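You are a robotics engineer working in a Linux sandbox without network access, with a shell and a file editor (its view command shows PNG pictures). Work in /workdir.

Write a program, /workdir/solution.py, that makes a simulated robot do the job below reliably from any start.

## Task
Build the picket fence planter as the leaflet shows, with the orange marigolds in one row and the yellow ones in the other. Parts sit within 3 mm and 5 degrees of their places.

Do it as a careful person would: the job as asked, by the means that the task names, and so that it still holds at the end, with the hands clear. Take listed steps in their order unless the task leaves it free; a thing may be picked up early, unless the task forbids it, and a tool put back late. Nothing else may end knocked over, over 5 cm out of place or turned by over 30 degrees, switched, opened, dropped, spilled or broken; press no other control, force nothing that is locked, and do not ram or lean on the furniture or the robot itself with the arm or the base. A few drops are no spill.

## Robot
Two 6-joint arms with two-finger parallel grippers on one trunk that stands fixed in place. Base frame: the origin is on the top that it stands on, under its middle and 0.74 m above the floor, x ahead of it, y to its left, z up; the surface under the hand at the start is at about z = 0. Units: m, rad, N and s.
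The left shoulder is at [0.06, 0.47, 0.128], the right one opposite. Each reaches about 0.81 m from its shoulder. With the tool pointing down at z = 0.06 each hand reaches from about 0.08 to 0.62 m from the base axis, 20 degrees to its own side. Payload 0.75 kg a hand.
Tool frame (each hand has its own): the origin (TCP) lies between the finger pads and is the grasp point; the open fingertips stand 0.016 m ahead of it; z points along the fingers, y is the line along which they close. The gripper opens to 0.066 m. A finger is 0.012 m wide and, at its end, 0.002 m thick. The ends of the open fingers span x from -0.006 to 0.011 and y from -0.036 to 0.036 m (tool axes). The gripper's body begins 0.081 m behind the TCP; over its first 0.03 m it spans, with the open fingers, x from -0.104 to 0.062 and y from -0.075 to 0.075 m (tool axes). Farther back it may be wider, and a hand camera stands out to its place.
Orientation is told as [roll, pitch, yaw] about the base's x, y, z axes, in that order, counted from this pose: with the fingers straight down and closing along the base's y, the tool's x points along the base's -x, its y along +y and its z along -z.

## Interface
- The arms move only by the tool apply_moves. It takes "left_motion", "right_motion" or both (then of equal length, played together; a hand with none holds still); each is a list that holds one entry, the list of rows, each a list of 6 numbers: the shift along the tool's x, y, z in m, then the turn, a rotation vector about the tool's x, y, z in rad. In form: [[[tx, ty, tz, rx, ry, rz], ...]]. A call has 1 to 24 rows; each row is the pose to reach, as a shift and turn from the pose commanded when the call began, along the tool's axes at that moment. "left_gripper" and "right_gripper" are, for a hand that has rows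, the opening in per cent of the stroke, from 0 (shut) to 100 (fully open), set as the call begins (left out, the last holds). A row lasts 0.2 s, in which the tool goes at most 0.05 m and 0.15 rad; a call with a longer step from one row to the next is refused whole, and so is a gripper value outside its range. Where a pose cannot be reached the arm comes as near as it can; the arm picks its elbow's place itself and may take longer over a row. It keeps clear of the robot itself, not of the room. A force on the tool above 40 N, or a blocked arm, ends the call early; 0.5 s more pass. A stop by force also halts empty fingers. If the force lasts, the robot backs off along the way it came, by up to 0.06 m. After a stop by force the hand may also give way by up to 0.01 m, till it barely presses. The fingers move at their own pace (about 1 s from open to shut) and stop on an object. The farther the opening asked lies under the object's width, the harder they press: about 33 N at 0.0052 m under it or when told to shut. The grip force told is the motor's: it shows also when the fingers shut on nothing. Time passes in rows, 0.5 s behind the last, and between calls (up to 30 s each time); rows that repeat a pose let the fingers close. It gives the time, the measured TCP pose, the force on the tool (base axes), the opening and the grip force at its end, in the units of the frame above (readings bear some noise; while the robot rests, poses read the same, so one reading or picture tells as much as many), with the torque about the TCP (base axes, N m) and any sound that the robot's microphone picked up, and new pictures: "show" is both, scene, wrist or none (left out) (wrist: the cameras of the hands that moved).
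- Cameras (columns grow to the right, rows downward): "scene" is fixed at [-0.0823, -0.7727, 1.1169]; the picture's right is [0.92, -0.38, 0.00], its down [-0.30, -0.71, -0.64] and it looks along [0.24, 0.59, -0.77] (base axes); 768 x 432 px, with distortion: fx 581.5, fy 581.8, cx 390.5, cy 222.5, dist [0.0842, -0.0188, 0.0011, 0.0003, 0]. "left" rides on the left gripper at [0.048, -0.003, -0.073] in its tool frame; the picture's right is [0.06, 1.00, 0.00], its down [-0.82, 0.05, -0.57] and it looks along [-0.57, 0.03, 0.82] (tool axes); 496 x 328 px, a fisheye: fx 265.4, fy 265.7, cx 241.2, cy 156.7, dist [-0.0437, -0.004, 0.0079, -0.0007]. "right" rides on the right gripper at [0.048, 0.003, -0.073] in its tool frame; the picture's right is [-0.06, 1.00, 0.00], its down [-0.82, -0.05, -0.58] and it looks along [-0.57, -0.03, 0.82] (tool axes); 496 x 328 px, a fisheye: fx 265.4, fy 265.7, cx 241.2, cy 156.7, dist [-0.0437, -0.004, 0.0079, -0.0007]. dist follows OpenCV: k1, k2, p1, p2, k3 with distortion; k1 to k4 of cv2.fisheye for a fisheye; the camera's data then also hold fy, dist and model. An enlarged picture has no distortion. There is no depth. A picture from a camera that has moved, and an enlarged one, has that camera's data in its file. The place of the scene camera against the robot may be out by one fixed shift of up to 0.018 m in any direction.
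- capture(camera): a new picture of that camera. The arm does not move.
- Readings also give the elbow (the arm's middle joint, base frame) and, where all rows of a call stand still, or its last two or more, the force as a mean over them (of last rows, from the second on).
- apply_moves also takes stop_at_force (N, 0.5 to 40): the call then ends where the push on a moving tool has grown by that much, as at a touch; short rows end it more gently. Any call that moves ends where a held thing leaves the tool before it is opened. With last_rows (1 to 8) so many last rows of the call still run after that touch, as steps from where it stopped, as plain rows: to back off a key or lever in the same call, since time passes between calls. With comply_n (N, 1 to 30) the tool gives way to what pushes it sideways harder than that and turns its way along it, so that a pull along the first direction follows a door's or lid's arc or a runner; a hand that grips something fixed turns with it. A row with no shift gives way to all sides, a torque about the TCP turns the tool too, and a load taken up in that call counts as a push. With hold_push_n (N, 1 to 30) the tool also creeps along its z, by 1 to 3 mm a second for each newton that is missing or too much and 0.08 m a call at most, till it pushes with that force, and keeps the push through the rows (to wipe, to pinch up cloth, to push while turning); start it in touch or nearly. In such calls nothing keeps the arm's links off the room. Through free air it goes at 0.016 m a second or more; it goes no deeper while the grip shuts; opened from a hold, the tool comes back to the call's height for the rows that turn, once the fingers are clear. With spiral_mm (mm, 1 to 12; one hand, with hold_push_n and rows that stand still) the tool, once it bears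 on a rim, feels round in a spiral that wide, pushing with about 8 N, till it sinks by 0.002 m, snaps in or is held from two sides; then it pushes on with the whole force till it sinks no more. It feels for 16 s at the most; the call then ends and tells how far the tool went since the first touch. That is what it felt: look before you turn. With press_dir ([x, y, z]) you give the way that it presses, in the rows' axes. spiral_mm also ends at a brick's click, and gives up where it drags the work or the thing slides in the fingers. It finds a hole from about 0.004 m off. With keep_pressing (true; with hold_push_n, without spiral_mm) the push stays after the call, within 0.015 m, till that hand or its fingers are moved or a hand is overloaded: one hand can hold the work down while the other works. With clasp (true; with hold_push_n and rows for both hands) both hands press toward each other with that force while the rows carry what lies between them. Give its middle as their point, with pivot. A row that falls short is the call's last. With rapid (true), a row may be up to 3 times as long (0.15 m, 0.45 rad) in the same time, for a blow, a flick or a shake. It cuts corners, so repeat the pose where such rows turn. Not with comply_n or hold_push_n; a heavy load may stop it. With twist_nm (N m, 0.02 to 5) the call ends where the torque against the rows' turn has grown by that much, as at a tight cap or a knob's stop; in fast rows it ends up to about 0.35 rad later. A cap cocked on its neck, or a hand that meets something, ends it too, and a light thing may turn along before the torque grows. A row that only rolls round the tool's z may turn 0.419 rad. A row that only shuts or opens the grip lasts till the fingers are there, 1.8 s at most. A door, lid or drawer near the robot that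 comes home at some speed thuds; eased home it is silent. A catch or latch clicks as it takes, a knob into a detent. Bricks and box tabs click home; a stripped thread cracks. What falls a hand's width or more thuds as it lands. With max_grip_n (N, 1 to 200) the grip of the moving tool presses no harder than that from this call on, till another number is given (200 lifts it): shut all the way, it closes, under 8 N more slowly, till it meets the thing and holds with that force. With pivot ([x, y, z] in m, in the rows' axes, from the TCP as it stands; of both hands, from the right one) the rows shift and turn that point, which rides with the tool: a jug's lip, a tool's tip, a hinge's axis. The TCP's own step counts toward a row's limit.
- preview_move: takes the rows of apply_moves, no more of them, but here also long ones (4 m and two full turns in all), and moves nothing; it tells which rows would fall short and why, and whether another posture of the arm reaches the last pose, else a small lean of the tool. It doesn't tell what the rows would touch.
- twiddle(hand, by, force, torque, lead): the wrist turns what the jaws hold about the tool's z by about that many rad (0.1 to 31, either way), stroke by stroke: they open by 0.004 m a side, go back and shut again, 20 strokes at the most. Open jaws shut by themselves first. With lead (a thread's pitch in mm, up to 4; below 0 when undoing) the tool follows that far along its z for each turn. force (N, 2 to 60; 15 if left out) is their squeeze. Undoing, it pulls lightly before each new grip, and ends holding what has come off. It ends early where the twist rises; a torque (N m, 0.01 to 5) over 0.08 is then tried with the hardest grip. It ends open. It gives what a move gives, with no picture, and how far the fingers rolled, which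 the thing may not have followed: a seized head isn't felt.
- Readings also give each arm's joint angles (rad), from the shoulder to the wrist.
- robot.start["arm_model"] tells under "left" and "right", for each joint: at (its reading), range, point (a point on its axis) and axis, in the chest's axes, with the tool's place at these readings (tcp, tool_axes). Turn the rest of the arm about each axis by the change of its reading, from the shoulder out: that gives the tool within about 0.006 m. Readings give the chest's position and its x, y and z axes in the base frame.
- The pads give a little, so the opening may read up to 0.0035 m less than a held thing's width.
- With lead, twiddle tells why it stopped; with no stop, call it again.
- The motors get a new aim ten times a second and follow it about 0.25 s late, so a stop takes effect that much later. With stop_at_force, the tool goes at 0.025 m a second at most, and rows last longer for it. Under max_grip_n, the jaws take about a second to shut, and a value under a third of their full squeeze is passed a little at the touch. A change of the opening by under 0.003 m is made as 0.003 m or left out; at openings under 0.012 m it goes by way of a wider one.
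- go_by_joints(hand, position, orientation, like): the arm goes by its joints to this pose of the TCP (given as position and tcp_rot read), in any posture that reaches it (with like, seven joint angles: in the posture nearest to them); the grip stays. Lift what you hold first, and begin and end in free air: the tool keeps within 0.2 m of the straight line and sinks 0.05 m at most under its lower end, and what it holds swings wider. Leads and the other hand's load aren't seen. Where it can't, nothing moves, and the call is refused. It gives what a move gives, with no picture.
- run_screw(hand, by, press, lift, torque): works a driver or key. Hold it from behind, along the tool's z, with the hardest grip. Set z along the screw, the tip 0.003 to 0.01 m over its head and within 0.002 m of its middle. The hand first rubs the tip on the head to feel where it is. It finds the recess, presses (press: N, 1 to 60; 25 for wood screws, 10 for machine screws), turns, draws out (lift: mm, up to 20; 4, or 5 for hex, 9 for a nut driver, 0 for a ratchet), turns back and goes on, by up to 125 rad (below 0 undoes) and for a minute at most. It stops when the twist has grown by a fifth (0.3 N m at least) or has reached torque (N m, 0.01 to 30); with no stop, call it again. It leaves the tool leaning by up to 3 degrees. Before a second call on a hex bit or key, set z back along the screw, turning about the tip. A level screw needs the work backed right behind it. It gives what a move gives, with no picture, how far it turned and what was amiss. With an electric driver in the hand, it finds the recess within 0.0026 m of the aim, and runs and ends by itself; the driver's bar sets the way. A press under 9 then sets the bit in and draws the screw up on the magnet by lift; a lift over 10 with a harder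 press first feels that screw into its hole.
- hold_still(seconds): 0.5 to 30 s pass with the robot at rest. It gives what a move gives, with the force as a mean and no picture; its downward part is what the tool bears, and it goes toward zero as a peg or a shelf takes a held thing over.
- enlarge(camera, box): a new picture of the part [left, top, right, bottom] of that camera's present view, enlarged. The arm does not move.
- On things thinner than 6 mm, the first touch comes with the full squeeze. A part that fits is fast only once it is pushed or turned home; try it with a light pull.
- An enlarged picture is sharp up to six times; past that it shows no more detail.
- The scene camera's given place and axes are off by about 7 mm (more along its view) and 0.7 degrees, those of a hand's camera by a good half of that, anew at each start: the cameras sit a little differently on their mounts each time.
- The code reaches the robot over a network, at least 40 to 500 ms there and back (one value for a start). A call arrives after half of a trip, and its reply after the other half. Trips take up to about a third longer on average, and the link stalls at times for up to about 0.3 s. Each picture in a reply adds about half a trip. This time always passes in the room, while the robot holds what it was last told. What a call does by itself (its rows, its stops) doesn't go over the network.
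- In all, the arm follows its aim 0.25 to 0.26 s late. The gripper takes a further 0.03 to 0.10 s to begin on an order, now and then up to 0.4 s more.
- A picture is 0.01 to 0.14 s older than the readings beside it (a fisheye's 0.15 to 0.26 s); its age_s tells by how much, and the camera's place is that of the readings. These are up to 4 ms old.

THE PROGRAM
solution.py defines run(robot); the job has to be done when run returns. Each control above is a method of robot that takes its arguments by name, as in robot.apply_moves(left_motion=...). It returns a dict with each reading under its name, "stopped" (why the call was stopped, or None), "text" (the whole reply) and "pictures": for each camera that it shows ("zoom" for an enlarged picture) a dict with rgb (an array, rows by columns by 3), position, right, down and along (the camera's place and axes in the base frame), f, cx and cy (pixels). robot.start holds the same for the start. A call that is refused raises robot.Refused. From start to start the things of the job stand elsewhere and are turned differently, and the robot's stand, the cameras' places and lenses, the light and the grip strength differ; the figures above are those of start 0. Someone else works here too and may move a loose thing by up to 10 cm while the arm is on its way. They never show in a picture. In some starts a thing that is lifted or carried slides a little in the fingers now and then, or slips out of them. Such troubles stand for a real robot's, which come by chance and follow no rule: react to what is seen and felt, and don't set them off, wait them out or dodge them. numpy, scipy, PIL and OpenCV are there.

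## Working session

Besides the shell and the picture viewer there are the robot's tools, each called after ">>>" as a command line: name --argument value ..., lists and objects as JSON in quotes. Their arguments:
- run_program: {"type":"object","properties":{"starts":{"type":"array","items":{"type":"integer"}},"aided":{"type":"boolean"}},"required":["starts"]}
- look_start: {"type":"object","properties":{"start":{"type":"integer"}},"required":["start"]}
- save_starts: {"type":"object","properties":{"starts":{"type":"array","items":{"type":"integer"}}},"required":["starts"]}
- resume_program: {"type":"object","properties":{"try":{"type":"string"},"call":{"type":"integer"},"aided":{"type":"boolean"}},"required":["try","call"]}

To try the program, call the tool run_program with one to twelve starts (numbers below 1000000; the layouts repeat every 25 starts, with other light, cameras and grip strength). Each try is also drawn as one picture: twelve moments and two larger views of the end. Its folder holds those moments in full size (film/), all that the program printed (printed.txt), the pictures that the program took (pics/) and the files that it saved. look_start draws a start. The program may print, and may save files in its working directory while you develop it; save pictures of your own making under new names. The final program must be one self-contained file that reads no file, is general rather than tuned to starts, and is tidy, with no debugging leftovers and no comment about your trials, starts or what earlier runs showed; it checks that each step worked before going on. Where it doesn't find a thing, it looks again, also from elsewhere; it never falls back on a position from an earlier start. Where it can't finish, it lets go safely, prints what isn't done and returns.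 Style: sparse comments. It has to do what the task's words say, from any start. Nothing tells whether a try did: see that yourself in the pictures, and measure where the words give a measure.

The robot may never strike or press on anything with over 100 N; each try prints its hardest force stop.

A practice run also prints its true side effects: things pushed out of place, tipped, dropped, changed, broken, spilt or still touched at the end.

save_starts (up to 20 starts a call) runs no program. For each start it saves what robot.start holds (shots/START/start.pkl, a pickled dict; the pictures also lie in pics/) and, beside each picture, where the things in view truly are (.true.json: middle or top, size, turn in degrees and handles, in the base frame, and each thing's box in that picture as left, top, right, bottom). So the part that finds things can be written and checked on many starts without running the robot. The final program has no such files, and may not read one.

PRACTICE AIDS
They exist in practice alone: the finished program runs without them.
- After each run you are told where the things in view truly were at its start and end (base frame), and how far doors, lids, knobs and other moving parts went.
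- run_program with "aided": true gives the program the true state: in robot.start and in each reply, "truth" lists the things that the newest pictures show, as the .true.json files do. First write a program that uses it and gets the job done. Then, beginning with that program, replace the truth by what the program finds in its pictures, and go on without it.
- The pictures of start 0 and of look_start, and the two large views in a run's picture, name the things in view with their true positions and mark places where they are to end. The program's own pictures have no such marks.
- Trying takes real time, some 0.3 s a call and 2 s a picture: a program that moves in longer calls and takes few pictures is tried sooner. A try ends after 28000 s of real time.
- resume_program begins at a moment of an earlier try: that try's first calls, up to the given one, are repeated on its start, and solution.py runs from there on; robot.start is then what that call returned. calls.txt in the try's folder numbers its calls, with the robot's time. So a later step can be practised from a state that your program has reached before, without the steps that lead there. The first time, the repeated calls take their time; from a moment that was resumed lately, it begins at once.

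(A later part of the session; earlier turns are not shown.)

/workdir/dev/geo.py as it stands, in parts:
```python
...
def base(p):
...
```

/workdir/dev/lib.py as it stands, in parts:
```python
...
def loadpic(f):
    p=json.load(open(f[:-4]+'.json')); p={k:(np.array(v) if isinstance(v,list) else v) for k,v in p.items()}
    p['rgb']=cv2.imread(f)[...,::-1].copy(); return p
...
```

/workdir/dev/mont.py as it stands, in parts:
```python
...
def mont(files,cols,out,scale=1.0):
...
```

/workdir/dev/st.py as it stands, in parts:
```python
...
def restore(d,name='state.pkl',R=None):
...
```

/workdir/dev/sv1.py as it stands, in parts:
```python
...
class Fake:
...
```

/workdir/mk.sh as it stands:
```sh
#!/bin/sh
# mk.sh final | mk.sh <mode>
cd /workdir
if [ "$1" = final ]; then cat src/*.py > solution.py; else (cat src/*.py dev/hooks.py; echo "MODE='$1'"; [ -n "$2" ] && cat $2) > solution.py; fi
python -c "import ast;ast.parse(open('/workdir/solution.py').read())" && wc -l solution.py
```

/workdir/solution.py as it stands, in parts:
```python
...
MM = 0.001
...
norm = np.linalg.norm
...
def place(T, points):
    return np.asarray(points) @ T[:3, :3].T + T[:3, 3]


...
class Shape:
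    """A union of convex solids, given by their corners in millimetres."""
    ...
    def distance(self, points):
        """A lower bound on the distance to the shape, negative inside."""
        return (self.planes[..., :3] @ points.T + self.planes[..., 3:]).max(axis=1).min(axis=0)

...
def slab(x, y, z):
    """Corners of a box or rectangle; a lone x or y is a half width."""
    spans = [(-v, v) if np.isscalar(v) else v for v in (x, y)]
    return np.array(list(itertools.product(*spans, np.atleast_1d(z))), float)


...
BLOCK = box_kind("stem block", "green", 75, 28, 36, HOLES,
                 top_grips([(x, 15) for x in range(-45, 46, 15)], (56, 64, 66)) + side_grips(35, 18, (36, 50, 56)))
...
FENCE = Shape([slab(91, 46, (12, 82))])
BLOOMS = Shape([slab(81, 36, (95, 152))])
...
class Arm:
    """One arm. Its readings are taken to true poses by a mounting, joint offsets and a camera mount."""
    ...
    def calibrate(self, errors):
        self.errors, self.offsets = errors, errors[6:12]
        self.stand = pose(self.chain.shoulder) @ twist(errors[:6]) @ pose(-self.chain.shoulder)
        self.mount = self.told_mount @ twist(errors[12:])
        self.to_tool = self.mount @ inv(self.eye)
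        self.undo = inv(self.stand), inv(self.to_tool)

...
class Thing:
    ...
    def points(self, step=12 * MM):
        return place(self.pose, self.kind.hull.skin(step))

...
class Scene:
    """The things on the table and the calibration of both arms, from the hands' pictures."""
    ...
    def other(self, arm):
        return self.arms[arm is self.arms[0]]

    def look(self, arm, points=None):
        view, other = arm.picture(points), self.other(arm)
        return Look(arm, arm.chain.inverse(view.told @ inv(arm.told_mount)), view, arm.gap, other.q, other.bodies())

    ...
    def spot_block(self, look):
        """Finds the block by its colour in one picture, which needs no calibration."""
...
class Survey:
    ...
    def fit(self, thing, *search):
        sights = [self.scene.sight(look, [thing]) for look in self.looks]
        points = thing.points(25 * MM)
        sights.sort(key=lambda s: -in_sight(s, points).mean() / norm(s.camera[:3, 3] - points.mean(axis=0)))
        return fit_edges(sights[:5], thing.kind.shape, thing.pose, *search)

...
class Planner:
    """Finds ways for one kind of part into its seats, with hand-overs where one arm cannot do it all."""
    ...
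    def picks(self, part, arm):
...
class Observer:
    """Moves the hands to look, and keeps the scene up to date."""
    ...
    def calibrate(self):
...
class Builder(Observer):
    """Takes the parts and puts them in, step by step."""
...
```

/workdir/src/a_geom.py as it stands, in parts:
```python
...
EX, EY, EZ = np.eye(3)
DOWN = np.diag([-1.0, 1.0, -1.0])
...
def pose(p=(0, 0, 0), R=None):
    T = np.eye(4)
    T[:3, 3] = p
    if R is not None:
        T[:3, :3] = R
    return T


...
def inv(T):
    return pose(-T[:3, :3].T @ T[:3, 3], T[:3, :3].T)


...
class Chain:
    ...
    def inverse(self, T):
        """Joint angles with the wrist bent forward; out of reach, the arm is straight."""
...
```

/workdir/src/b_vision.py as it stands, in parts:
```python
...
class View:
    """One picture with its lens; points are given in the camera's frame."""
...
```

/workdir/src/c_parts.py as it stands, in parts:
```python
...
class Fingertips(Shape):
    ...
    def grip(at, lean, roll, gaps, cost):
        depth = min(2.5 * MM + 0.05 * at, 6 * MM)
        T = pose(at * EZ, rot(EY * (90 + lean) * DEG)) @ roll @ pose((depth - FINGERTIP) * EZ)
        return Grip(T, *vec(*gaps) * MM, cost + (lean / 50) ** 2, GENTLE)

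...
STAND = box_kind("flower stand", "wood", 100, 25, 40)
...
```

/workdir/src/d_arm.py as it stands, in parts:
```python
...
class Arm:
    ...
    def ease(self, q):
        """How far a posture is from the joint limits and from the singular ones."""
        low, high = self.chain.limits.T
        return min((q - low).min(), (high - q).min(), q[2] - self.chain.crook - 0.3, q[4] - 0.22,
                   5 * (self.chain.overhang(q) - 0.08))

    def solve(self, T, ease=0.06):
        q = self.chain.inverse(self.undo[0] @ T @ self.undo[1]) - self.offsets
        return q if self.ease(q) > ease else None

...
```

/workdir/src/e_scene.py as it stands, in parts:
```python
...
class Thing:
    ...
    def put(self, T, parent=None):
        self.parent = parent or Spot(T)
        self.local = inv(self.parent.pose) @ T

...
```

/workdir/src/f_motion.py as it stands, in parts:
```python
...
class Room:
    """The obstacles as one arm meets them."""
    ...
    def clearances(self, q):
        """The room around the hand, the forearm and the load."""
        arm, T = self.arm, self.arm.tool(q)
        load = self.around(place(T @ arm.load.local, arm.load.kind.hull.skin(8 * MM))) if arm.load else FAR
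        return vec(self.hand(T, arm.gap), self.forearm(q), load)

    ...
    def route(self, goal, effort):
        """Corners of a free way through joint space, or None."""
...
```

```bash
cd /workdir/dev; cat > t184.py <<'E'
from st import *
sc=restore('/workdir/runs/038_start159');L,R=sc.arms
for f in ('093','096','098','101','103'):
    v=View(loadpic('/workdir/runs/042_start184/pics/%s_zoom.png'%f));R.q=R.chain.inverse(v.told@inv(R.told_mount))
    room=Room(sc,R);print(f,'q',R.q.round(2),'tcp',R.pose[:3,3].round(3),'z',R.pose[:3,2].round(2),'ease %.3f'%R.ease(R.q),'clear',(room.clearances(R.q)*1000).round(1))
g=R.solve(pose((.3,-.47,.28),DOWN));print('goal',g.round(2),room.clearances(g));print(R.chain.limits.T)
for e in (0,60,1000,1000):
    t=time.time();r=room.route(g,e);print(e,r and len(r),'%.1f s'%(time.time()-t))
mont([cv2.imread('/workdir/runs/042_start184/pics/%s_zoom.png'%f) for f in ('093','096','098','101','103')],5,'/tmp/m184.png',.65)
E
python t184.py
```

```text
093 q [ 1.45 -0.04  1.84 -0.54  0.98  1.21] tcp [ 0.196 -0.062  0.203] z [ 0.54  0.34 -0.77] ease 0.765 clear [30. 30. 30.]
096 q [1.09 0.   1.93 0.05 0.63 0.06] tcp [ 0.265 -0.068  0.151] z [ 0.28  0.48 -0.83] ease 0.406 clear [30. 30. 30.]
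098 q [ 1.41 -0.25  2.33 -1.    0.53  1.46] tcp [ 0.197 -0.109  0.158] z [ 0.53  0.58 -0.62] ease 0.306 clear [30. 30. 30.]
101 q [ 0.33 -0.17  2.11  0.2   0.79 -0.26] tcp [ 0.398 -0.33   0.142] z [ 0.36  0.19 -0.91] ease 0.575 clear [30. 30. 30.]
103 q [ 0.84 -0.1   2.15 -0.68  0.89  1.55] tcp [ 0.373 -0.265  0.136] z [ 0.62 -0.12 -0.77] ease 0.669 clear [30. 30. 30.]
goal [-0.05 -0.36  1.76  0.13  1.75  0.03] [0.03 0.03 0.03]
[[-3.0543 -1.8151  0.0349 -3.0543 -1.8326 -3.0543]
 [ 3.0543  1.2217  3.1067  3.0543  2.1991  3.0543]]
0 1 0.0 s
60 1 0.0 s
1000 1 0.0 s
1000 1 0.0 s
```

View /workdir/runs/042_start184/film/11_261s.png

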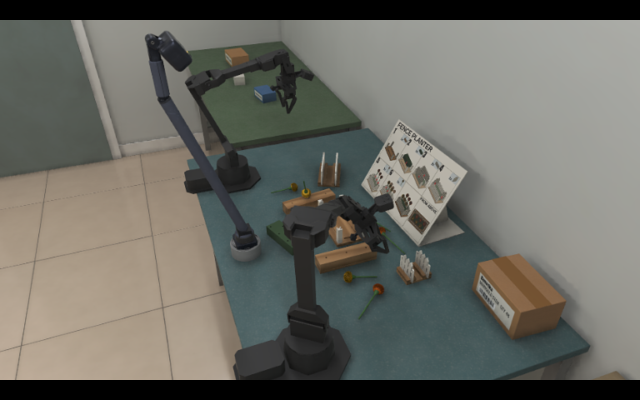

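```bash
cd /workdir; sed -n '/    def mark(self/,/^def nearest/p' solution.py; grep -n "^WALL\|^UNSEEN\|^LEVERS" solution.py; ./mk.sh survey
```

```text
    def mark(self, look, thing, fit):
        """Takes a thing at rest as a landmark."""
        seen = inv(look.arm.tool(look.q) @ look.arm.eye) @ fit.pose
        A = adjoint(inv(seen))
        jitter = A @ np.diag(np.repeat([0.2 * MM, 0.0006], 3) ** 2) @ A.T + np.diag(np.repeat([0.1 * MM, 0.001], 3) ** 2)
        self.marks.append(Mark(look.arm, look.q, thing.parent, seen, fit.info @ np.linalg.inv(np.eye(6) + jitter @ fit.info)))

    def adjust(self, rounds=1):
        """Fits the arms' errors and the landmarks' places to all the marks; returns how well each agrees."""
        spots = list(dict.fromkeys(mark.spot for mark in self.marks))
        stiff = np.diag(np.r_[Arm.SPREAD, Arm.SPREAD, np.ones(3 * len(spots))] ** -2)
        weights = np.array([mark.weight for mark in self.marks])
        for _ in range(rounds):
            J, miss = np.zeros((len(self.marks), 6, len(stiff))), np.zeros((len(self.marks), 6))
            for k, (arm, q, spot, seen, _) in enumerate(self.marks):
                flange = arm.chain.forward(q + arm.offsets)
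                back = inv(flange @ arm.mount @ seen)
                first, place_at = 18 * self.arms.index(arm), 36 + 3 * spots.index(spot)
                J[k, :, first:first + 18] = np.hstack([
                    adjoint(back @ pose(arm.chain.shoulder)),
                    adjoint(back @ pose(flange[:3, 3])) @ arm.chain.jacobian(q + arm.offsets), adjoint(inv(seen))])
                J[k, [0, 1, 5], place_at + np.arange(3)] = -1
                miss[k] = untwist(back @ inv(arm.stand) @ spot.pose)
            errors = np.r_[self.arms[0].errors, self.arms[1].errors, np.zeros(3 * len(spots))]
            trust = np.ones(len(J))
            for power in (0.5, 0.5, 0.5, 0.5, 1, 1, 1, 1):
                weighted = ((weights * trust[:, None, None]) @ J).reshape(-1, len(stiff)).T
                step = np.linalg.solve(weighted @ J.reshape(-1, len(stiff)) + stiff, weighted @ miss.ravel() - stiff @ errors)
                left = miss - J @ step
                trust = (1 + np.einsum("ki,kij,kj->k", left, weights, left) / 20) ** -power
            for arm, new in zip(self.arms, (errors + step)[:36].reshape(2, 18)):
                arm.calibrate(new)
            for spot, move in zip(spots, step[36:].reshape(-1, 3)):
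                spot.pose = spot.pose @ flat(*move)
        return trust

    def spot_block(self, look):
        """Finds the block by its colour in one picture, which needs no calibration."""
        sight, fits = self.sight(look, self.things), []
        eye = sight.camera[:3, 3]
        for blob in look.view.blobs("green", 1 + 2 * int(look.view.f / 70)):
            rays = look.view.rays(blob) @ sight.camera[:3, :3].T
            if rays[:, 2].max() > -0.35 or not look.view.inside(blob).all():
                continue
            outline = eye + rays * (BLOCK_TOP / 2 - eye[2]) / rays[:, 2:]
            (x, y), sides, angle = cv2.minAreaRect((outline[:, :2] / MM).astype(np.float32))
            if 120 < max(sides) < 230 and 45 < min(sides) < 125:
                guess = flat(x * MM, y * MM, (angle + 90 * (sides[1] > sides[0])) * DEG)
                if self.block.known:
                    guess = nearest(guess, HALF_TURNS, self.block.pose)
                fit = fit_edges([sight], BLOCK.shape, guess, vec(6 * MM, 6 * MM, 12 * MM, 0.06, 0.06, 0.08), 20 * MM)
                fits.append(fit_edges([sight], BLOCK.shape, fit.pose, (8 * MM, 0.05)))
        fit = max(fits, key=lambda f: f.share * f.count, default=None)
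        if fit is None or fit.share < 0.6 or fit.count < 160:
            return False
        if not self.block.known:
            self.block.put(level(fit.pose))
        self.mark(look, self.block, fit)
        self.adjust(3)
        return True


def nearest(T, turns, goal):
1166:LEVERS = vec(0.6, 0.6, 0.45, 0.2, 0.25, 0.12)
1167:UNSEEN = Shape([slab(1000, 1000, (-10, 150)), stack(((460, 1000), 1000, 0), ((580, 1000), 1000, 280))])
1168:WALL = Shape([slab((0, 500), 1000, (0, 1500))])
2171 solution.py
```

>>> run_program --starts '[184]'

```text
start 184: the program ran to its end; ended at 166 s after 84 calls; force stops 0; side effects: none; picture: runs/043_start184/film.png
truly, at the start (base frame, m): planter base middle [0.347, 0.012, 0.035], turned -89.0 degrees; stem block middle [0.223, -0.004, 0.018], turned -71.0 degrees; long fence panel middle [0.411, 0.358, 0.043], turned -114.0 degrees; long fence panel middle [0.462, 0.334, 0.043], turned -114.0 degrees; short fence panel middle [0.444, -0.299, 0.043], turned -89.0 degrees; short fence panel middle [0.5, -0.297, 0.043], turned -89.0 degrees; plastic marigold middle [0.269, 0.169, 0.091], turned 44.0 degrees; plastic marigold middle [0.472, -0.018, 0.011], turned -152.0 degrees; plastic marigold middle [0.225, 0.302, 0.011], turned 80.0 degrees; plastic marigold middle [0.287, -0.364, 0.011], turned 127.0 degrees; plastic marigold middle [0.305, -0.259, 0.011], turned -104.0 degrees; plastic marigold middle [0.476, -0.136, 0.011], turned -165.0 degrees; flower stand middle [0.295, -0.165, 0.02], turned 0.0 degrees; flower stand middle [0.285, 0.171, 0.02], turned 7.0 degrees; short panel holder middle [0.472, -0.298, 0.01], turned -89.0 degrees; leaflet middle [0.637, 0.029, 0.133], turned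 -87.0 degrees
truly, at the end (base frame, m): planter base middle [0.347, 0.012, 0.035], turned -89.0 degrees; stem block middle [0.223, -0.004, 0.018], turned -71.0 degrees; long fence panel middle [0.411, 0.358, 0.043], turned -114.0 degrees; long fence panel middle [0.462, 0.334, 0.043], turned -114.0 degrees; short fence panel middle [0.444, -0.299, 0.043], turned -89.0 degrees; short fence panel middle [0.5, -0.297, 0.043], turned -89.0 degrees; plastic marigold middle [0.269, 0.169, 0.091], turned 44.0 degrees; plastic marigold middle [0.472, -0.018, 0.011], turned -152.0 degrees; plastic marigold middle [0.225, 0.302, 0.011], turned 80.0 degrees; plastic marigold middle [0.287, -0.364, 0.011], turned 127.0 degrees; plastic marigold middle [0.305, -0.259, 0.011], turned -104.0 degrees; plastic marigold middle [0.476, -0.136, 0.011], turned -165.0 degrees; long panel holder middle [0.436, 0.346, 0.01], turned -114.0 degrees; short panel holder middle [0.472, -0.298, 0.01], turned -89.0 degrees; flower stand middle [0.295, -0.165, 0.02], turned 0.0 degrees; flower stand middle [0.285, 0.171, 0.02], turned 7.0 degrees
```

```bash
cd /workdir; ./mk.sh final; cmp solution.py old/solution_042.py; cd dev; sed -n '/^class Fake/,/^[a-z]/p' sv1.py | cut -c1-200; cat > r184.py <<'E'
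from st import *
d='/workdir/runs/042_start184';b=Builder(Fake('/workdir/runs/043_start184'));sc=b.scene;L,R=sc.arms
F=[f for f in sorted(glob.glob(d+'/pics/*.png')) if '/000_' not in f];print([os.path.basename(f)[:5] for f in F])
home={a:a.solve(pose((.3,a.side*.47,.28),DOWN)) for a in sc.arms}
def picture(a,points=None):
    f=F.pop(0);v=View(loadpic(f),a.cast);a.q=a.chain.inverse(v.told@inv(a.told_mount));picture.last=os.path.basename(f);return v
Arm.picture=picture
_park=Observer.park
Observer.park=lambda s,a:setattr(a,'q',home[a]) if F else None
Observer.reach=lambda s,a,q,e=0:True
Observer.view=lambda s,a,*x,**k:sc.look(a)
def overview(s,a,stray):
    o=[]
    while a.name in F[0]: o.append(sc.look(a))
    a.q=home[a];return o
Observer.overview=overview
_ad=Scene.adjust
def ad(s,*a):
    t=_ad(s,*a);print(picture.last,sys._getframe(1).f_code.co_name,'trust',t.round(1),'worst err/spread L %.1f R %.1f'%tuple(np.abs(x.errors/Arm.SPREAD).max() for x in s.arms));return t
Scene.adjust=ad
try: b.calibrate()
except Trouble as t: print('TROUBLE',t)
for t in sc.things: print(t.kind.name,t.known and (t.pose[:3,3]*1000).round(),t.known and t.pose[:3,2].round(1))
for a in sc.arms: print(a.name,(a.errors*1000).round())
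room=Room(sc,R);g=R.solve(pose((.3,-.47,.28),DOWN));print(R.pose[:3,3],room.clearances(R.q),g,room.clearances(g),room.route(g,1000))
E
timeout 500 python r184.py
```

```text
2071 solution.py
class Fake:
    def __init__(s,d):
        s.log=loadlog(d);s.start=s.log[0][2]
        for h in('left','right'): s.start['pictures'][h]=loadpic(f'{d}/pics/000_{h}.png')
def load(s):
['004_z', '005_z', '007_l', '009_l', '012_l', '014_l', '017_l', '019_l', '021_l', '024_l', '026_l', '029_l', '032_r', '035_r', '037_r', '040_r', '042_r', '045_r', '047_r', '049_r', '052_r', '054_r', '059_z', '062_z', '064_z', '067_z', '070_z', '073_z', '076_z', '078_z', '082_z', '085_z', '089_z', '093_z', '096_z', '098_z', '101_z', '103_z']
029_left.png spot_block trust [1.] worst err/spread L 0.4 R 0.0
029_left.png spot_block trust [0.9 0.9] worst err/spread L 1.2 R 0.0
029_left.png spot_block trust [0.9 0.7 0.9] worst err/spread L 1.5 R 0.0
029_left.png spot_block trust [0.9 0.7 0.9 1. ] worst err/spread L 1.6 R 0.0
054_right.png spot_block trust [0.9 0.7 0.9 1.  1. ] worst err/spread L 1.6 R 1.5
054_right.png spot_block trust [0.9 0.7 0.9 1.  1.  1. ] worst err/spread L 1.6 R 1.7
054_right.png spot_block trust [0.9 0.7 0.9 1.  0.9 1.  0.9] worst err/spread L 1.6 R 1.7
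059_zoom.png spot_block trust [1.  0.6 0.8 1.  0.9 1.  0.9 1. ] worst err/spread L 1.6 R 1.7
062_zoom.png spot_block trust [1.  0.5 0.8 0.9 0.9 1.  0.9 1.  1. ] worst err/spread L 1.6 R 1.7
064_zoom.png spot_block trust [1.  0.5 0.8 0.9 0.9 1.  0.9 0.9 1.  0.9] worst err/spread L 1.6 R 1.7
067_zoom.png landmark trust [1.  0.5 0.8 0.9 0.9 1.  0.9 1.  0.9 0.9 1. ] worst err/spread L 1.6 R 1.7
070_zoom.png landmark trust [1.  0.5 0.9 0.9 0.9 1.  0.9 0.8 0.9 0.9 0.9 0.9] worst err/spread L 1.6 R 1.7
073_zoom.png landmark trust [1.  0.5 0.9 0.9 0.9 1.  0.9 0.8 0.7 0.9 0.8 0.9 0.9] worst err/spread L 1.6 R 1.7
076_zoom.png landmark trust [1.  0.5 0.9 0.9 0.9 1.  0.9 0.8 0.7 0.9 0.8 0.9 0.9 1. ] worst err/spread L 1.6 R 1.7
078_zoom.png landmark trust [1.  0.5 0.9 0.9 0.9 1.  0.9 0.7 0.7 0.9 0.8 0.9 0.9 1.  0.9] worst err/spread L 1.6 R 1.7
082_zoom.png spot_block trust [0.9 0.5 0.9 0.9 0.8 1.  0.9 0.7 0.7 0.9 0.8 0.9 0.9 1.  0.9 1. ] worst err/spread L 1.6 R 1.8
089_zoom.png spot_block trust [0.9 0.5 0.9 0.9 0.  0.2 0.  0.7 0.7 0.9 0.8 0.9 0.9 1.  0.9 0.  0.1] worst err/spread L 1.6 R 5.9
103_zoom.png calibrate trust [0.9 0.5 0.9 0.9 0.  0.2 0.  0.7 0.7 0.9 0.8 0.9 0.9 1.  0.9 0.  0.1] worst err/spread L 1.6 R 5.9
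TROUBLE the two cameras do not agree on where the base and the stem block are
stem block [216. -11.   0.] [0. 0. 1.]
leaflet [646.  17.   0.] [0. 0. 1.]
base [341.   3.   0.] [0. 0. 1.]
long panel holder [435. 337.   0.] [0. 0. 1.]
short panel holder [ 473. -304.    0.] [0. 0. 1.]
flower stand [293. 165.   0.] [0. 0. 1.]
flower stand [ 297. -171.    0.] [0. 0. 1.]
carton [ 669. -532.    0.] [0. 0. 1.]
long panel [409. 349.   8.] [0. 0. 1.]
long panel [460. 325.   8.] [0. 0. 1.]
short panel [ 501. -303.    8.] [0. 0. 1.]
short panel [ 445. -305.    8.] [0. 0. 1.]
orange marigold [511. -88.   3.] [-0.5  0.9  0.2]
orange marigold [ 497. -210.    2.] [-0.2  1.   0.1]
orange marigold [ 230. -408.   -1.] [0.8 0.6 0.1]
yellow marigold [263. 139. 139.] [ 0.3  0.4 -0.9]
yellow marigold [ 360. -275.    5.] [-1.   0.2  0.1]
yellow marigold [182. 309.   5.] [ 1.  -0.2  0.1]
left [ -9.  -4.   2.   2.   7.  -7.  -7.  -2.  -5.   7. -40. -96.   2.  -3.  -0.  -5.   9.  -8.]
right [ 11.   6.   3. -41. -32. -15. -15.  15.  -6. -58. -31. -91. -13. -21. -36.  -6.  29.  17.]
[ 0.3542 -0.2741  0.1237] [0.03   0.0214 0.03  ] [ 0.0171 -0.2751  1.7676  0.0707  1.7126  0.0881] [ 0.03   -0.0089  0.03  ] None
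```

```bash
cd /workdir/dev; cat > sb.py <<'E'
from st import *
for d in sys.argv[1:]:
    b=Builder(Fake(d));sc=b.scene;L,R=sc.arms
    F=[f for f in sorted(glob.glob(d+'/pics/*.png'),key=lambda f:int(os.path.basename(f).split('_')[0])) if '/000_' not in f][:38]
    def picture(a,points=None):
        v=View(loadpic(F.pop(0)),a.cast);a.q=a.chain.inverse(v.told@inv(a.told_mount));return v
    Arm.picture=picture;home={a:a.solve(pose((.3,a.side*.47,.28),DOWN)) for a in sc.arms};o=[]
    while 'zoom' in F[0]: F.pop(0)
    m=sc.mark
    def mark(look,t,fit):
        o.append('%s%d:%.0f'%(look.arm.name[0],sum(k.arm is look.arm for k in sc.marks),1000*norm((place(fit.pose,BLOCK.hull.feet)-place(t.pose,BLOCK.hull.feet))[:,:2],axis=1).max()));m(look,t,fit)
    sc.mark=mark
    for a in sc.arms:
        sc.other(a).q=home[sc.other(a)]
        while a.name in F[0]: sc.spot_block(sc.look(a))
    for a in sc.arms:
        sc.other(a).q=home[sc.other(a)]
        for _ in range(3): sc.spot_block(sc.look(a))
        del F[:5]
    print(d[-12:],*o,flush=True)
E
(timeout 550 python sb.py ../runs/041_* > /tmp/a.txt 2>&1 & timeout 550 python sb.py ../runs/038_* >/tmp/b.txt 2>&1; wait); cat /tmp/a.txt /tmp/b.txt; cd ../runs; grep -c "no way to take" 0[2-4]*/printed.txt | grep -v ":0"; grep -n "SPREAD =" -A1 ../solution.py
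```

```text
041_start166 l0:0 l1:11 r0:18 r1:5 r2:4 r3:2 l2:2 l3:2 r4:2 r5:1
041_start168 l0:0 l1:2 l2:4 l3:3 r0:13 r1:8 r2:2 l4:2 l5:2 r3:3 r4:2 r5:2
041_start169 l0:0 l1:13 l2:2 l3:3 r0:24 r1:9 l4:3 l5:2 r2:3 r3:3 r4:3
041_start170 l0:0 l1:9 l2:3 l3:5 r0:45 r1:14 r2:18 r3:1 r4:4 r5:3 l4:1 l5:2 r6:2 r7:2
041_start172 l0:0 l1:11 l2:8 l3:4 l4:3 r0:24 r1:10 r2:3 r3:1 r4:4 l5:4 l6:1 l7:3 r5:2 r6:2
041_start174 l0:0 l1:4 l2:9 r0:11 r1:3 l3:3 l4:4 r2:2 r3:3
041_start176 l0:0 l1:16 r0:9 r1:2 r2:3 r3:2 r4:1 r5:0 r6:1 l2:5 l3:7 l4:1 r7:0
041_start177 l0:0 l1:3 l2:10 r0:16 r1:10 l3:2 r2:6 r3:1
038_start156 l0:0 l1:7 l2:2 l3:4 r0:7 r1:6 r2:4 r3:1 r4:6 l4:1 l5:2 r5:2 r6:7 r7:1
038_start157 l0:0 l1:30 l2:14 l3:3 r0:10 r1:4 r2:3 r3:1 r4:2 r5:8 l4:1 l5:2 l6:0 r6:1 r7:1
038_start158 l0:0 l1:6 l2:3 l3:3 r0:21 r1:4 r2:2 r3:3 r4:1 r5:1 r6:3 l4:1 l5:2 l6:1 r7:1 r8:2 r9:1
038_start159 l0:0 l1:11 l2:14 l3:0 r0:47 r1:3 r2:9 l4:1 l5:3 l6:2 r3:2 r4:1
038_start160 l0:0 l1:1 l2:6 r0:31 r1:15 r2:6 r3:4 r4:5 l3:10 l4:2 l5:1 r5:1 r6:1
038_start161 l0:0 l1:4 l2:1 l3:2 r0:11 r1:4 r2:2 r3:5 l4:1 l5:1 r4:1 r5:1 r6:1
038_start162 l0:0 l1:5 l2:12 r0:17 r1:4 r2:4 r3:1 r4:2 r5:1 r6:2 l3:5 l4:12 r7:1 r8:1 r9:1
038_start163 l0:0 l1:7 l2:4 l3:2 l4:1 r0:41 l5:1 l6:1 l7:1 r1:5
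038_start164 l0:0 l1:11 l2:5 l3:9 r0:43 r1:3 r2:3 r3:4 l4:7 l5:2 r4:1 r5:2
038_start165 l0:0 l1:7 r0:8 r1:4 r2:7 l2:4 l3:2 l4:2 r3:2 r4:3
021_start54/printed.txt:1
021_start64/printed.txt:24
026_start130/printed.txt:2
042_start187/printed.txt:2
042_start189/printed.txt:2
638:    SPREAD = np.r_[[8 * MM] * 3, [0.012] * 3, [0.012] * 3, [0.06] * 3, [6 * MM] * 3, [0.02] * 3]
639-    TRIM = vec(0, -6, 8, 0, -14, 0) * 1e-3
```

View /workdir/runs/042_start187/film.png

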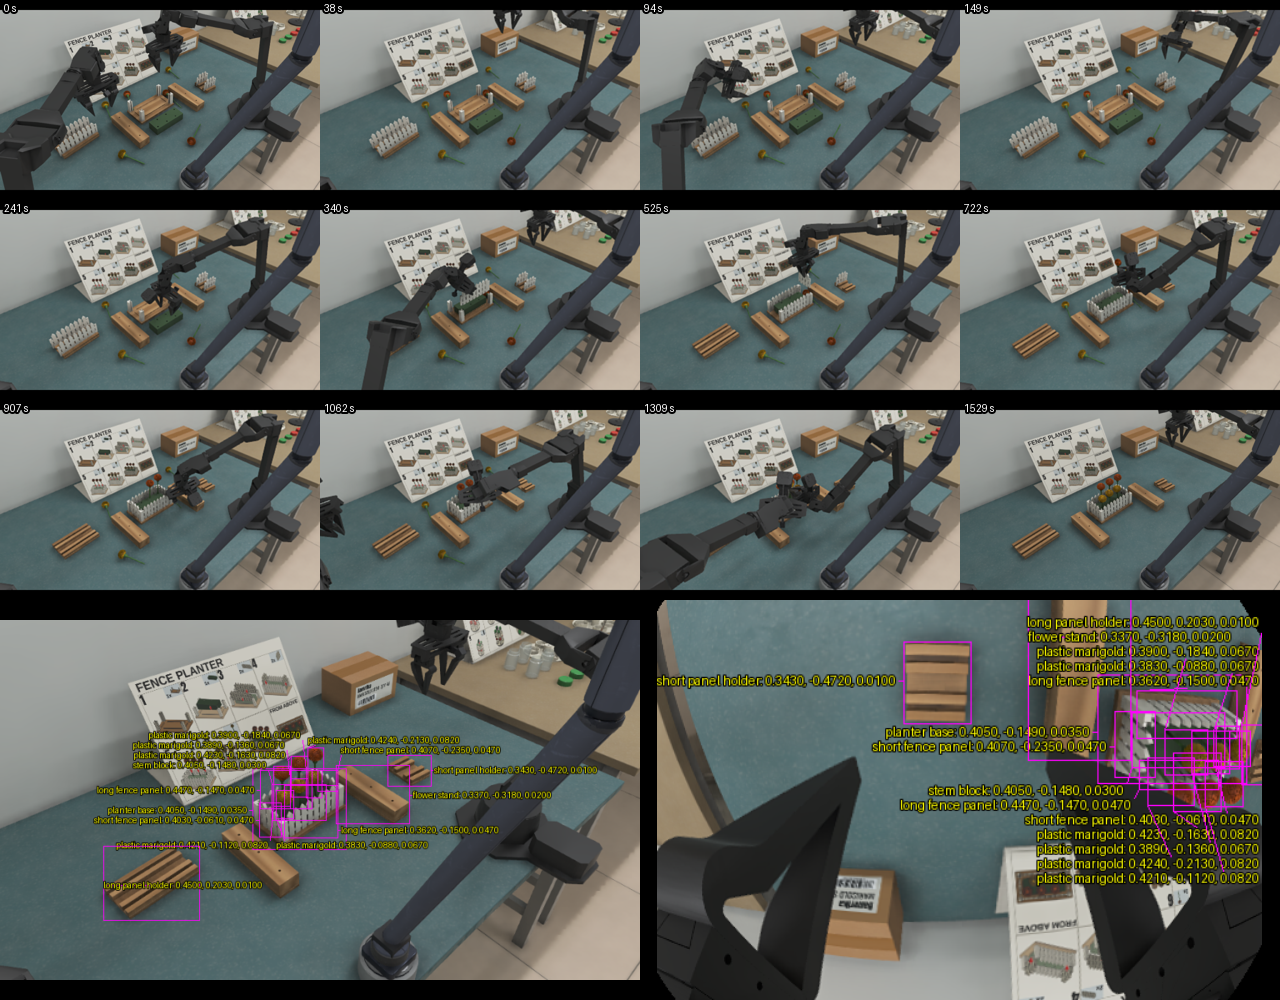

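```bash
cd /workdir; sed -n '/^class Planner/,/^class Planting/p' solution.py; cd dev; cat > gap.py <<'E'
from st import *
seen={}
for d in sorted(glob.glob('/workdir/runs/0[2-4]*_start*'))[::-1]:
    s=int(d.split('start')[1])
    if os.path.exists(d+'/state.pkl') and os.path.exists(d+'/pics/000_left.png') and os.path.exists(d+'/log.pkl'): seen.setdefault(s%25,d)
for k in sorted(seen)[int(sys.argv[1])::2]:
    sc=restore(seen[k]);B=sc.base.pose
    for f in sc.flowers:
        if not f.known or norm(f.points().mean(0)-B[:3,3])>.2: continue
        o=[]
        for g in (None,0,8):
            com=[] if g is None else [(Shape([slab(91+g,46+g,(12,82))]),B),(BLOOMS,B)]
            P=[p for a in sc.arms for p in Planner(sc,f.kind,coming=com).picks(f,a)]
            o.append('%3d %.1f'%(len(P),min([p.cost for p in P],default=9.9)))
        print('%2d'%k,f.kind.name[:6],(f.points().mean(0)*1000).round(),'fence %3.0f'%(1000*FENCE.distance(place(inv(B),f.points(3*MM))).min()),' | '.join(o),flush=True)
E
(timeout 550 python gap.py 0 > /tmp/a.txt 2>&1 & timeout 550 python gap.py 1 >/tmp/b.txt 2>&1; wait); sort -n /tmp/a.txt /tmp/b.txt
```

```text
class Planner:
    """Finds ways for one kind of part into its seats, with hand-overs where one arm cannot do it all."""

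    def __init__(self, scene, kind, seats=(), coming=(), skip=()):
        self.scene, self.kind, self.seats, self.coming = scene, kind, seats, coming
        self.rooms = {arm: Room(scene, arm, skip, True, coming) for arm in scene.arms}
        self.known = {}

    def recall(self, work, arm, grip, *more):
        key = work.__name__, arm, grip.pose.tobytes(), more
            self.known[key] = work(arm, grip, *more)

    def try_seat(self, arm, grip, seat, local):
        home = seat.parent.pose @ local @ grip.pose
        best = NO_WAY
        if arm.solve(shifted(home, seat.hover * EZ)) is not None:
            for stop, extra in seat.stops:
                T, loose = shifted(home, stop * EZ), grip.loose
                if extra < best.cost:
                    cost = extra + strain(self.rooms[arm], [
                        (T, loose), (T, grip.width), (backed(T, 20 * MM), loose), (backed(T, BACK_OFF), loose),
                        (shifted(home, (stop + seat.hover) / 2 * EZ), loose), (shifted(home, seat.hover * EZ), loose)])
                    best = min(best, Placing(cost, seat, local, stop), key=lambda p: p.cost)
        return best

    def placing(self, arm, grip):
        return min((self.try_seat(arm, grip, seat, seat.local @ turn) for seat in self.seats for turn in self.kind.turns),
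                   key=lambda p: p.cost)

    def offers(self, arm, grip):
        """Postures in which the arm holds the part out to the other one."""
        middle, rolls, postures = place(inv(grip.pose), self.kind.hull.middle), range(0, 360, 45), []
        for spot, yaw, pitch, roll in itertools.product(((0.26, 0, 0.26), (0.33, 0, 0.28)), (40, 65, 90, 115), (25, 45, 65), rolls):
            R = rot(EZ * -arm.side * yaw * DEG) @ rot(EY * -pitch * DEG) @ DOWN @ rot(EZ * roll * DEG)
            postures.append(arm.solve(pose(spot - R @ middle, R), 0.2))
        return sorted((q for q in postures if q is not None), key=lambda q: -arm.ease(q))

    def meeting(self, arm, held, grip):
        taker, (points, berth) = self.scene.other(arm), hand_skin(round(grip.opening / MM))
        for turn in self.kind.turns:
            relative = inv(held.pose) @ turn @ grip.pose
            if norm(place(relative, FINGERTIP * EZ) - FINGERTIP * EZ) < 17 * MM:
                continue
            offers = [q for q in self.recall(self.offers, arm, held) if taker.solve(arm.tool(q) @ relative, 0.2) is not None]
            if offers and all((hand_shape(round(gap / MM)).distance(place(backed(relative, by), points)) - berth).min() > 5 * MM
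                              for gap in (held.width, held.loose) for by in (0, BACK_OFF / 2)):
                for q in offers:
                    given, taken = arm.tool(q), arm.tool(q) @ relative
                    if all(strain(self.rooms[who], [(T, STROKE), (backed(T, BACK_OFF), STROKE)]) < 0.5
                           for who, T in ((arm, given), (taker, taken))):
                        return q, turn
        return None

    def hand_over(self, arm, held, more):
        """The best hand-over after which the part gets home with so many more of them at most."""
        taker = self.scene.other(arm)
        costs = [grip.cost + self.onward(taker, grip, more) + (arm.load.reluctance(taker, grip) if arm.load else 0)
                 for grip in self.kind.grips]
        for cost, grip in sorted(zip(costs, self.kind.grips), key=lambda pair: pair[0])[:30]:
            met = self.meeting(arm, held, grip) if cost < np.inf else None
            if met:
                return Meeting(cost + HAND_OVER, met[0], grip, met[1])
        return Meeting(np.inf, None, None, None)

    def onward(self, arm, grip, hand_overs):
        if not self.seats:
            return 0.0
        cost = self.recall(self.placing, arm, grip).cost
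        if hand_overs and cost > HAND_OVER + 0.5:
            cost = min(cost, self.recall(self.hand_over, arm, grip, hand_overs - 1).cost)
        return cost

    def picks(self, part, arm):
        room = Room(self.scene, arm, [part], True, self.coming)
        floor = np.clip(part.points()[:, 2].min(), -2 * MM, 0) - 2 * MM
        for grip in self.kind.grips:
            options = []
            for turn in self.kind.turns:
                T = part.pose @ turn @ grip.pose
                if T[2, 2] < -0.3 and abs(T[2, 1]) < 0.75:
                    stations = [(backed(T, by), grip.opening) for by in (0, 20 * MM, BACK_OFF)]
                    stations += [(T, grip.width), (shifted(T, BACK_OFF * EZ), grip.width)]
                    cost = grip.cost + part.reluctance(arm, grip) + 3 * abs(T[2, 1]) + strain(room, stations, floor)
                    options.append(Pick(cost, arm, part, grip, turn))
            yield from sorted((p for p in options if p.cost < np.inf), key=lambda p: p.cost)[:1]

    def pick(self, parts):
        picks = sorted((p for part in parts for arm in self.scene.arms for p in self.picks(part, arm)), key=lambda p: p.cost)
        best, least = None, np.inf
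        for hand_overs in range(3):
            for pick in picks:
                if pick.cost + hand_overs * (HAND_OVER + 0.5) + 0.2 < least:
                    total = pick.cost + self.onward(pick.arm, pick.grip, hand_overs)
                    if total < least:
                        best, least = pick._replace(cost=total), total
        return best


class Planting:
 0 yellow [ 99. -13.  14.] fence  42  73 0.1 |   3 2.8 |   2 2.8
 1 orange [ 489. -198.   16.] fence  54  60 0.1 |  47 0.1 |  47 0.1
 1 orange [281.  21.  13.] fence  97 171 0.1 | 159 0.1 | 159 0.1
 1 yellow [444. 107.  47.] fence  48  24 0.7 |  24 0.9 |  24 0.9
 2 orange [ 296. -122.   13.] fence  31  82 0.1 |  41 0.1 |  41 0.1
 2 orange [ 517. -172.   15.] fence  25   7 0.9 |   0 9.9 |   0 9.9
 3 orange [ 416. -144.   18.] fence -18  50 1.0 |   0 9.9 |   0 9.9
 3 yellow [508. -99.  16.] fence  -7  24 0.9 |   3 2.0 |   3 2.0
 4 orange [ 545. -263.   15.] fence  69  69 0.1 |  43 0.1 |  39 0.1
 4 yellow [ 491. -309.   15.] fence  40  39 0.1 |  29 0.1 |  29 0.1
 4 yellow [543. -79.  17.] fence  91  55 0.9 |  52 0.9 |  52 0.9
 5 orange [ 461. -158.   14.] fence  63 100 0.1 |  71 0.1 |  63 0.1
 6 orange [ 529. -212.   13.] fence  15  43 0.1 |  24 0.1 |  24 0.1
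 6 yellow [516.  85.  14.] fence   8  59 0.9 |  20 0.9 |  20 0.9
 7 orange [ 560. -209.   13.] fence  53  49 0.1 |  45 0.1 |  40 0.1
 8 yellow [ 435. -180.   12.] fence  42  51 0.1 |  24 0.1 |  23 0.1
 8 yellow [493. 161.  12.] fence  84  23 0.1 |  23 0.1 |  23 0.1
 9 orange [ 472. -107.   15.] fence  50  71 0.1 |  67 0.1 |  65 0.1
 9 orange [462.   8.  15.] fence  37  38 0.7 |  13 1.1 |  11 1.1
 9 yellow [285. 175.  65.] fence  47  62 0.1 |  53 0.1 |  53 0.1
10 orange [ 475. -298.   15.] fence  65  96 0.1 |  88 0.1 |  88 0.1
11 orange [ 468. -146.   14.] fence  54  38 0.1 |  36 0.1 |  35 0.1
11 orange [248. 111.  15.] fence  32  72 1.0 |  53 1.6 |  53 1.6
11 yellow [459. 144.  12.] fence  42  32 0.1 |  27 0.1 |  25 0.1
12 orange [ 410. -271.   15.] fence  12  11 1.7 |   8 1.7 |   6 1.7
12 orange [ 534. -115.   15.] fence  -0  48 0.4 |  10 0.9 |   9 0.9
13 orange [447. -79.  18.] fence -15  95 0.1 |  21 0.1 |  20 0.1
14 orange [ 339. -174.   15.] fence  24   9 2.2 |   8 2.2 |   8 2.2
14 yellow [424. 128.  14.] fence  68   2 1.7 |   2 1.7 |   2 1.7
15 orange [469.  22.  15.] fence  34  91 0.3 |  48 0.7 |  47 0.7
15 yellow [363. -20.  14.] fence  68  52 0.1 |  48 0.1 |  48 0.1
18 yellow [ 433. -262.   15.] fence 125  34 0.2 |  34 0.2 |  34 0.2
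18 yellow [431.  67.  14.] fence  72  34 0.9 |  17 0.9 |  17 0.9
19 orange [ 396. -249.   14.] fence  64  67 1.0 |  55 1.0 |  55 1.0
19 orange [215. -38.  14.] fence  64 108 0.1 |  96 0.1 |  96 0.1
20 orange [ 405. -183.   14.] fence  61  91 0.1 |  44 0.1 |  41 0.1
21 yellow [ 469. -167.   14.] fence  48  65 0.1 |  38 0.1 |  38 0.1
21 yellow [412. 117.  14.] fence  59  76 0.1 |  55 0.1 |  55 0.1
23 orange [ 419. -154.   15.] fence  36  53 0.1 |  40 0.1 |  39 0.1
```

```bash
cd /workdir/dev; cat > gap2.py <<'E'
from st import *
for d in sorted(glob.glob('/workdir/runs/0[2-4]*_start*')):
    s=int(d.split('start')[1])
    if s%25 not in(12,14) or not all(os.path.exists(d+x) for x in('/state.pkl','/pics/000_left.png','/log.pkl')): continue
    sc=restore(d)
    for f in sc.flowers:
        if not f.known: continue
        P=lambda:[p for a in sc.arms for p in Planner(sc,f.kind,coming=[(FENCE,sc.base.pose)]).picks(f,a)]
        st=min(sc.stands,key=lambda t:STAND.hull.distance(place(inv(t.pose),f.points())).min());T=st.pose
        if STAND.hull.distance(place(inv(T),f.points())).min()>.012: continue
        p=P()
        if len(p)>15: continue
        ends=place(inv(T)@f.pose,[(0,0,0),(0,0,f.kind.shape.heart)])*1000;sg=np.sign(ends[1,1]);o=[]
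        for k in range(1,7):
            st.put(T@pose(sg*k*MM*EY));o.append(len(P()))
        st.put(T);b=min(p,key=lambda x:x.cost,default=None)
        print(d[-12:],f.kind.name[:6],'tip/heart in stand frame',ends.round().tolist(),len(p),b and ('%.1f w%.0f'%(b.cost,b.grip.width*1000)),'stand nearer 1..6 mm',o,flush=True)
E
timeout 560 python gap2.py
```

```text
/021_start64 orange tip/heart in stand frame [[150.0, 20.0, -1.0], [28.0, 48.0, 17.0]] 5 2.0 w5 stand nearer 1..6 mm [5, 5, 5, 5, 5, 5]
/021_start64 yellow tip/heart in stand frame [[60.0, 81.0, -1.0], [123.0, 9.0, 16.0]] 3 1.5 w5 stand nearer 1..6 mm [2, 2, 2, 1, 0, 0]
/022_start87 orange tip/heart in stand frame [[-35.0, 60.0, 1.0], [91.0, 48.0, 14.0]] 3 2.3 w5 stand nearer 1..6 mm [3, 3, 2, 0, 0, 0]
/022_start89 orange tip/heart in stand frame [[150.0, 20.0, 0.0], [28.0, 48.0, 17.0]] 9 2.2 w5 stand nearer 1..6 mm [9, 9, 9, 9, 9, 9]
/022_start89 yellow tip/heart in stand frame [[61.0, 81.0, -0.0], [123.0, 9.0, 17.0]] 3 1.7 w5 stand nearer 1..6 mm [3, 3, 3, 2, 0, 0]
/025_start12 orange tip/heart in stand frame [[-36.0, 59.0, 4.0], [90.0, 48.0, 16.0]] 5 1.9 w5 stand nearer 1..6 mm [5, 5, 4, 1, 1, 1]
030_start137 orange tip/heart in stand frame [[-36.0, 59.0, 3.0], [89.0, 49.0, 16.0]] 4 2.1 w5 stand nearer 1..6 mm [4, 4, 3, 1, 1, 1]
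030_start139 orange tip/heart in stand frame [[150.0, 20.0, 1.0], [28.0, 47.0, 17.0]] 8 2.1 w5 stand nearer 1..6 mm [8, 8, 8, 8, 8, 8]
030_start139 yellow tip/heart in stand frame [[61.0, 81.0, 4.0], [123.0, 8.0, 15.0]] 7 1.2 w5 stand nearer 1..6 mm [7, 4, 2, 2, 2, 2]
038_start162 orange tip/heart in stand frame [[-36.0, 58.0, 8.0], [90.0, 48.0, 16.0]] 8 1.7 w5 stand nearer 1..6 mm [7, 7, 7, 6, 6, 6]
038_start164 orange tip/heart in stand frame [[150.0, 20.0, 1.0], [27.0, 48.0, 17.0]] 8 2.2 w5 stand nearer 1..6 mm [8, 8, 8, 8, 8, 8]
038_start164 yellow tip/heart in stand frame [[60.0, 81.0, -2.0], [122.0, 9.0, 16.0]] 2 1.7 w5 stand nearer 1..6 mm [1, 1, 1, 1, 0, 0]
```

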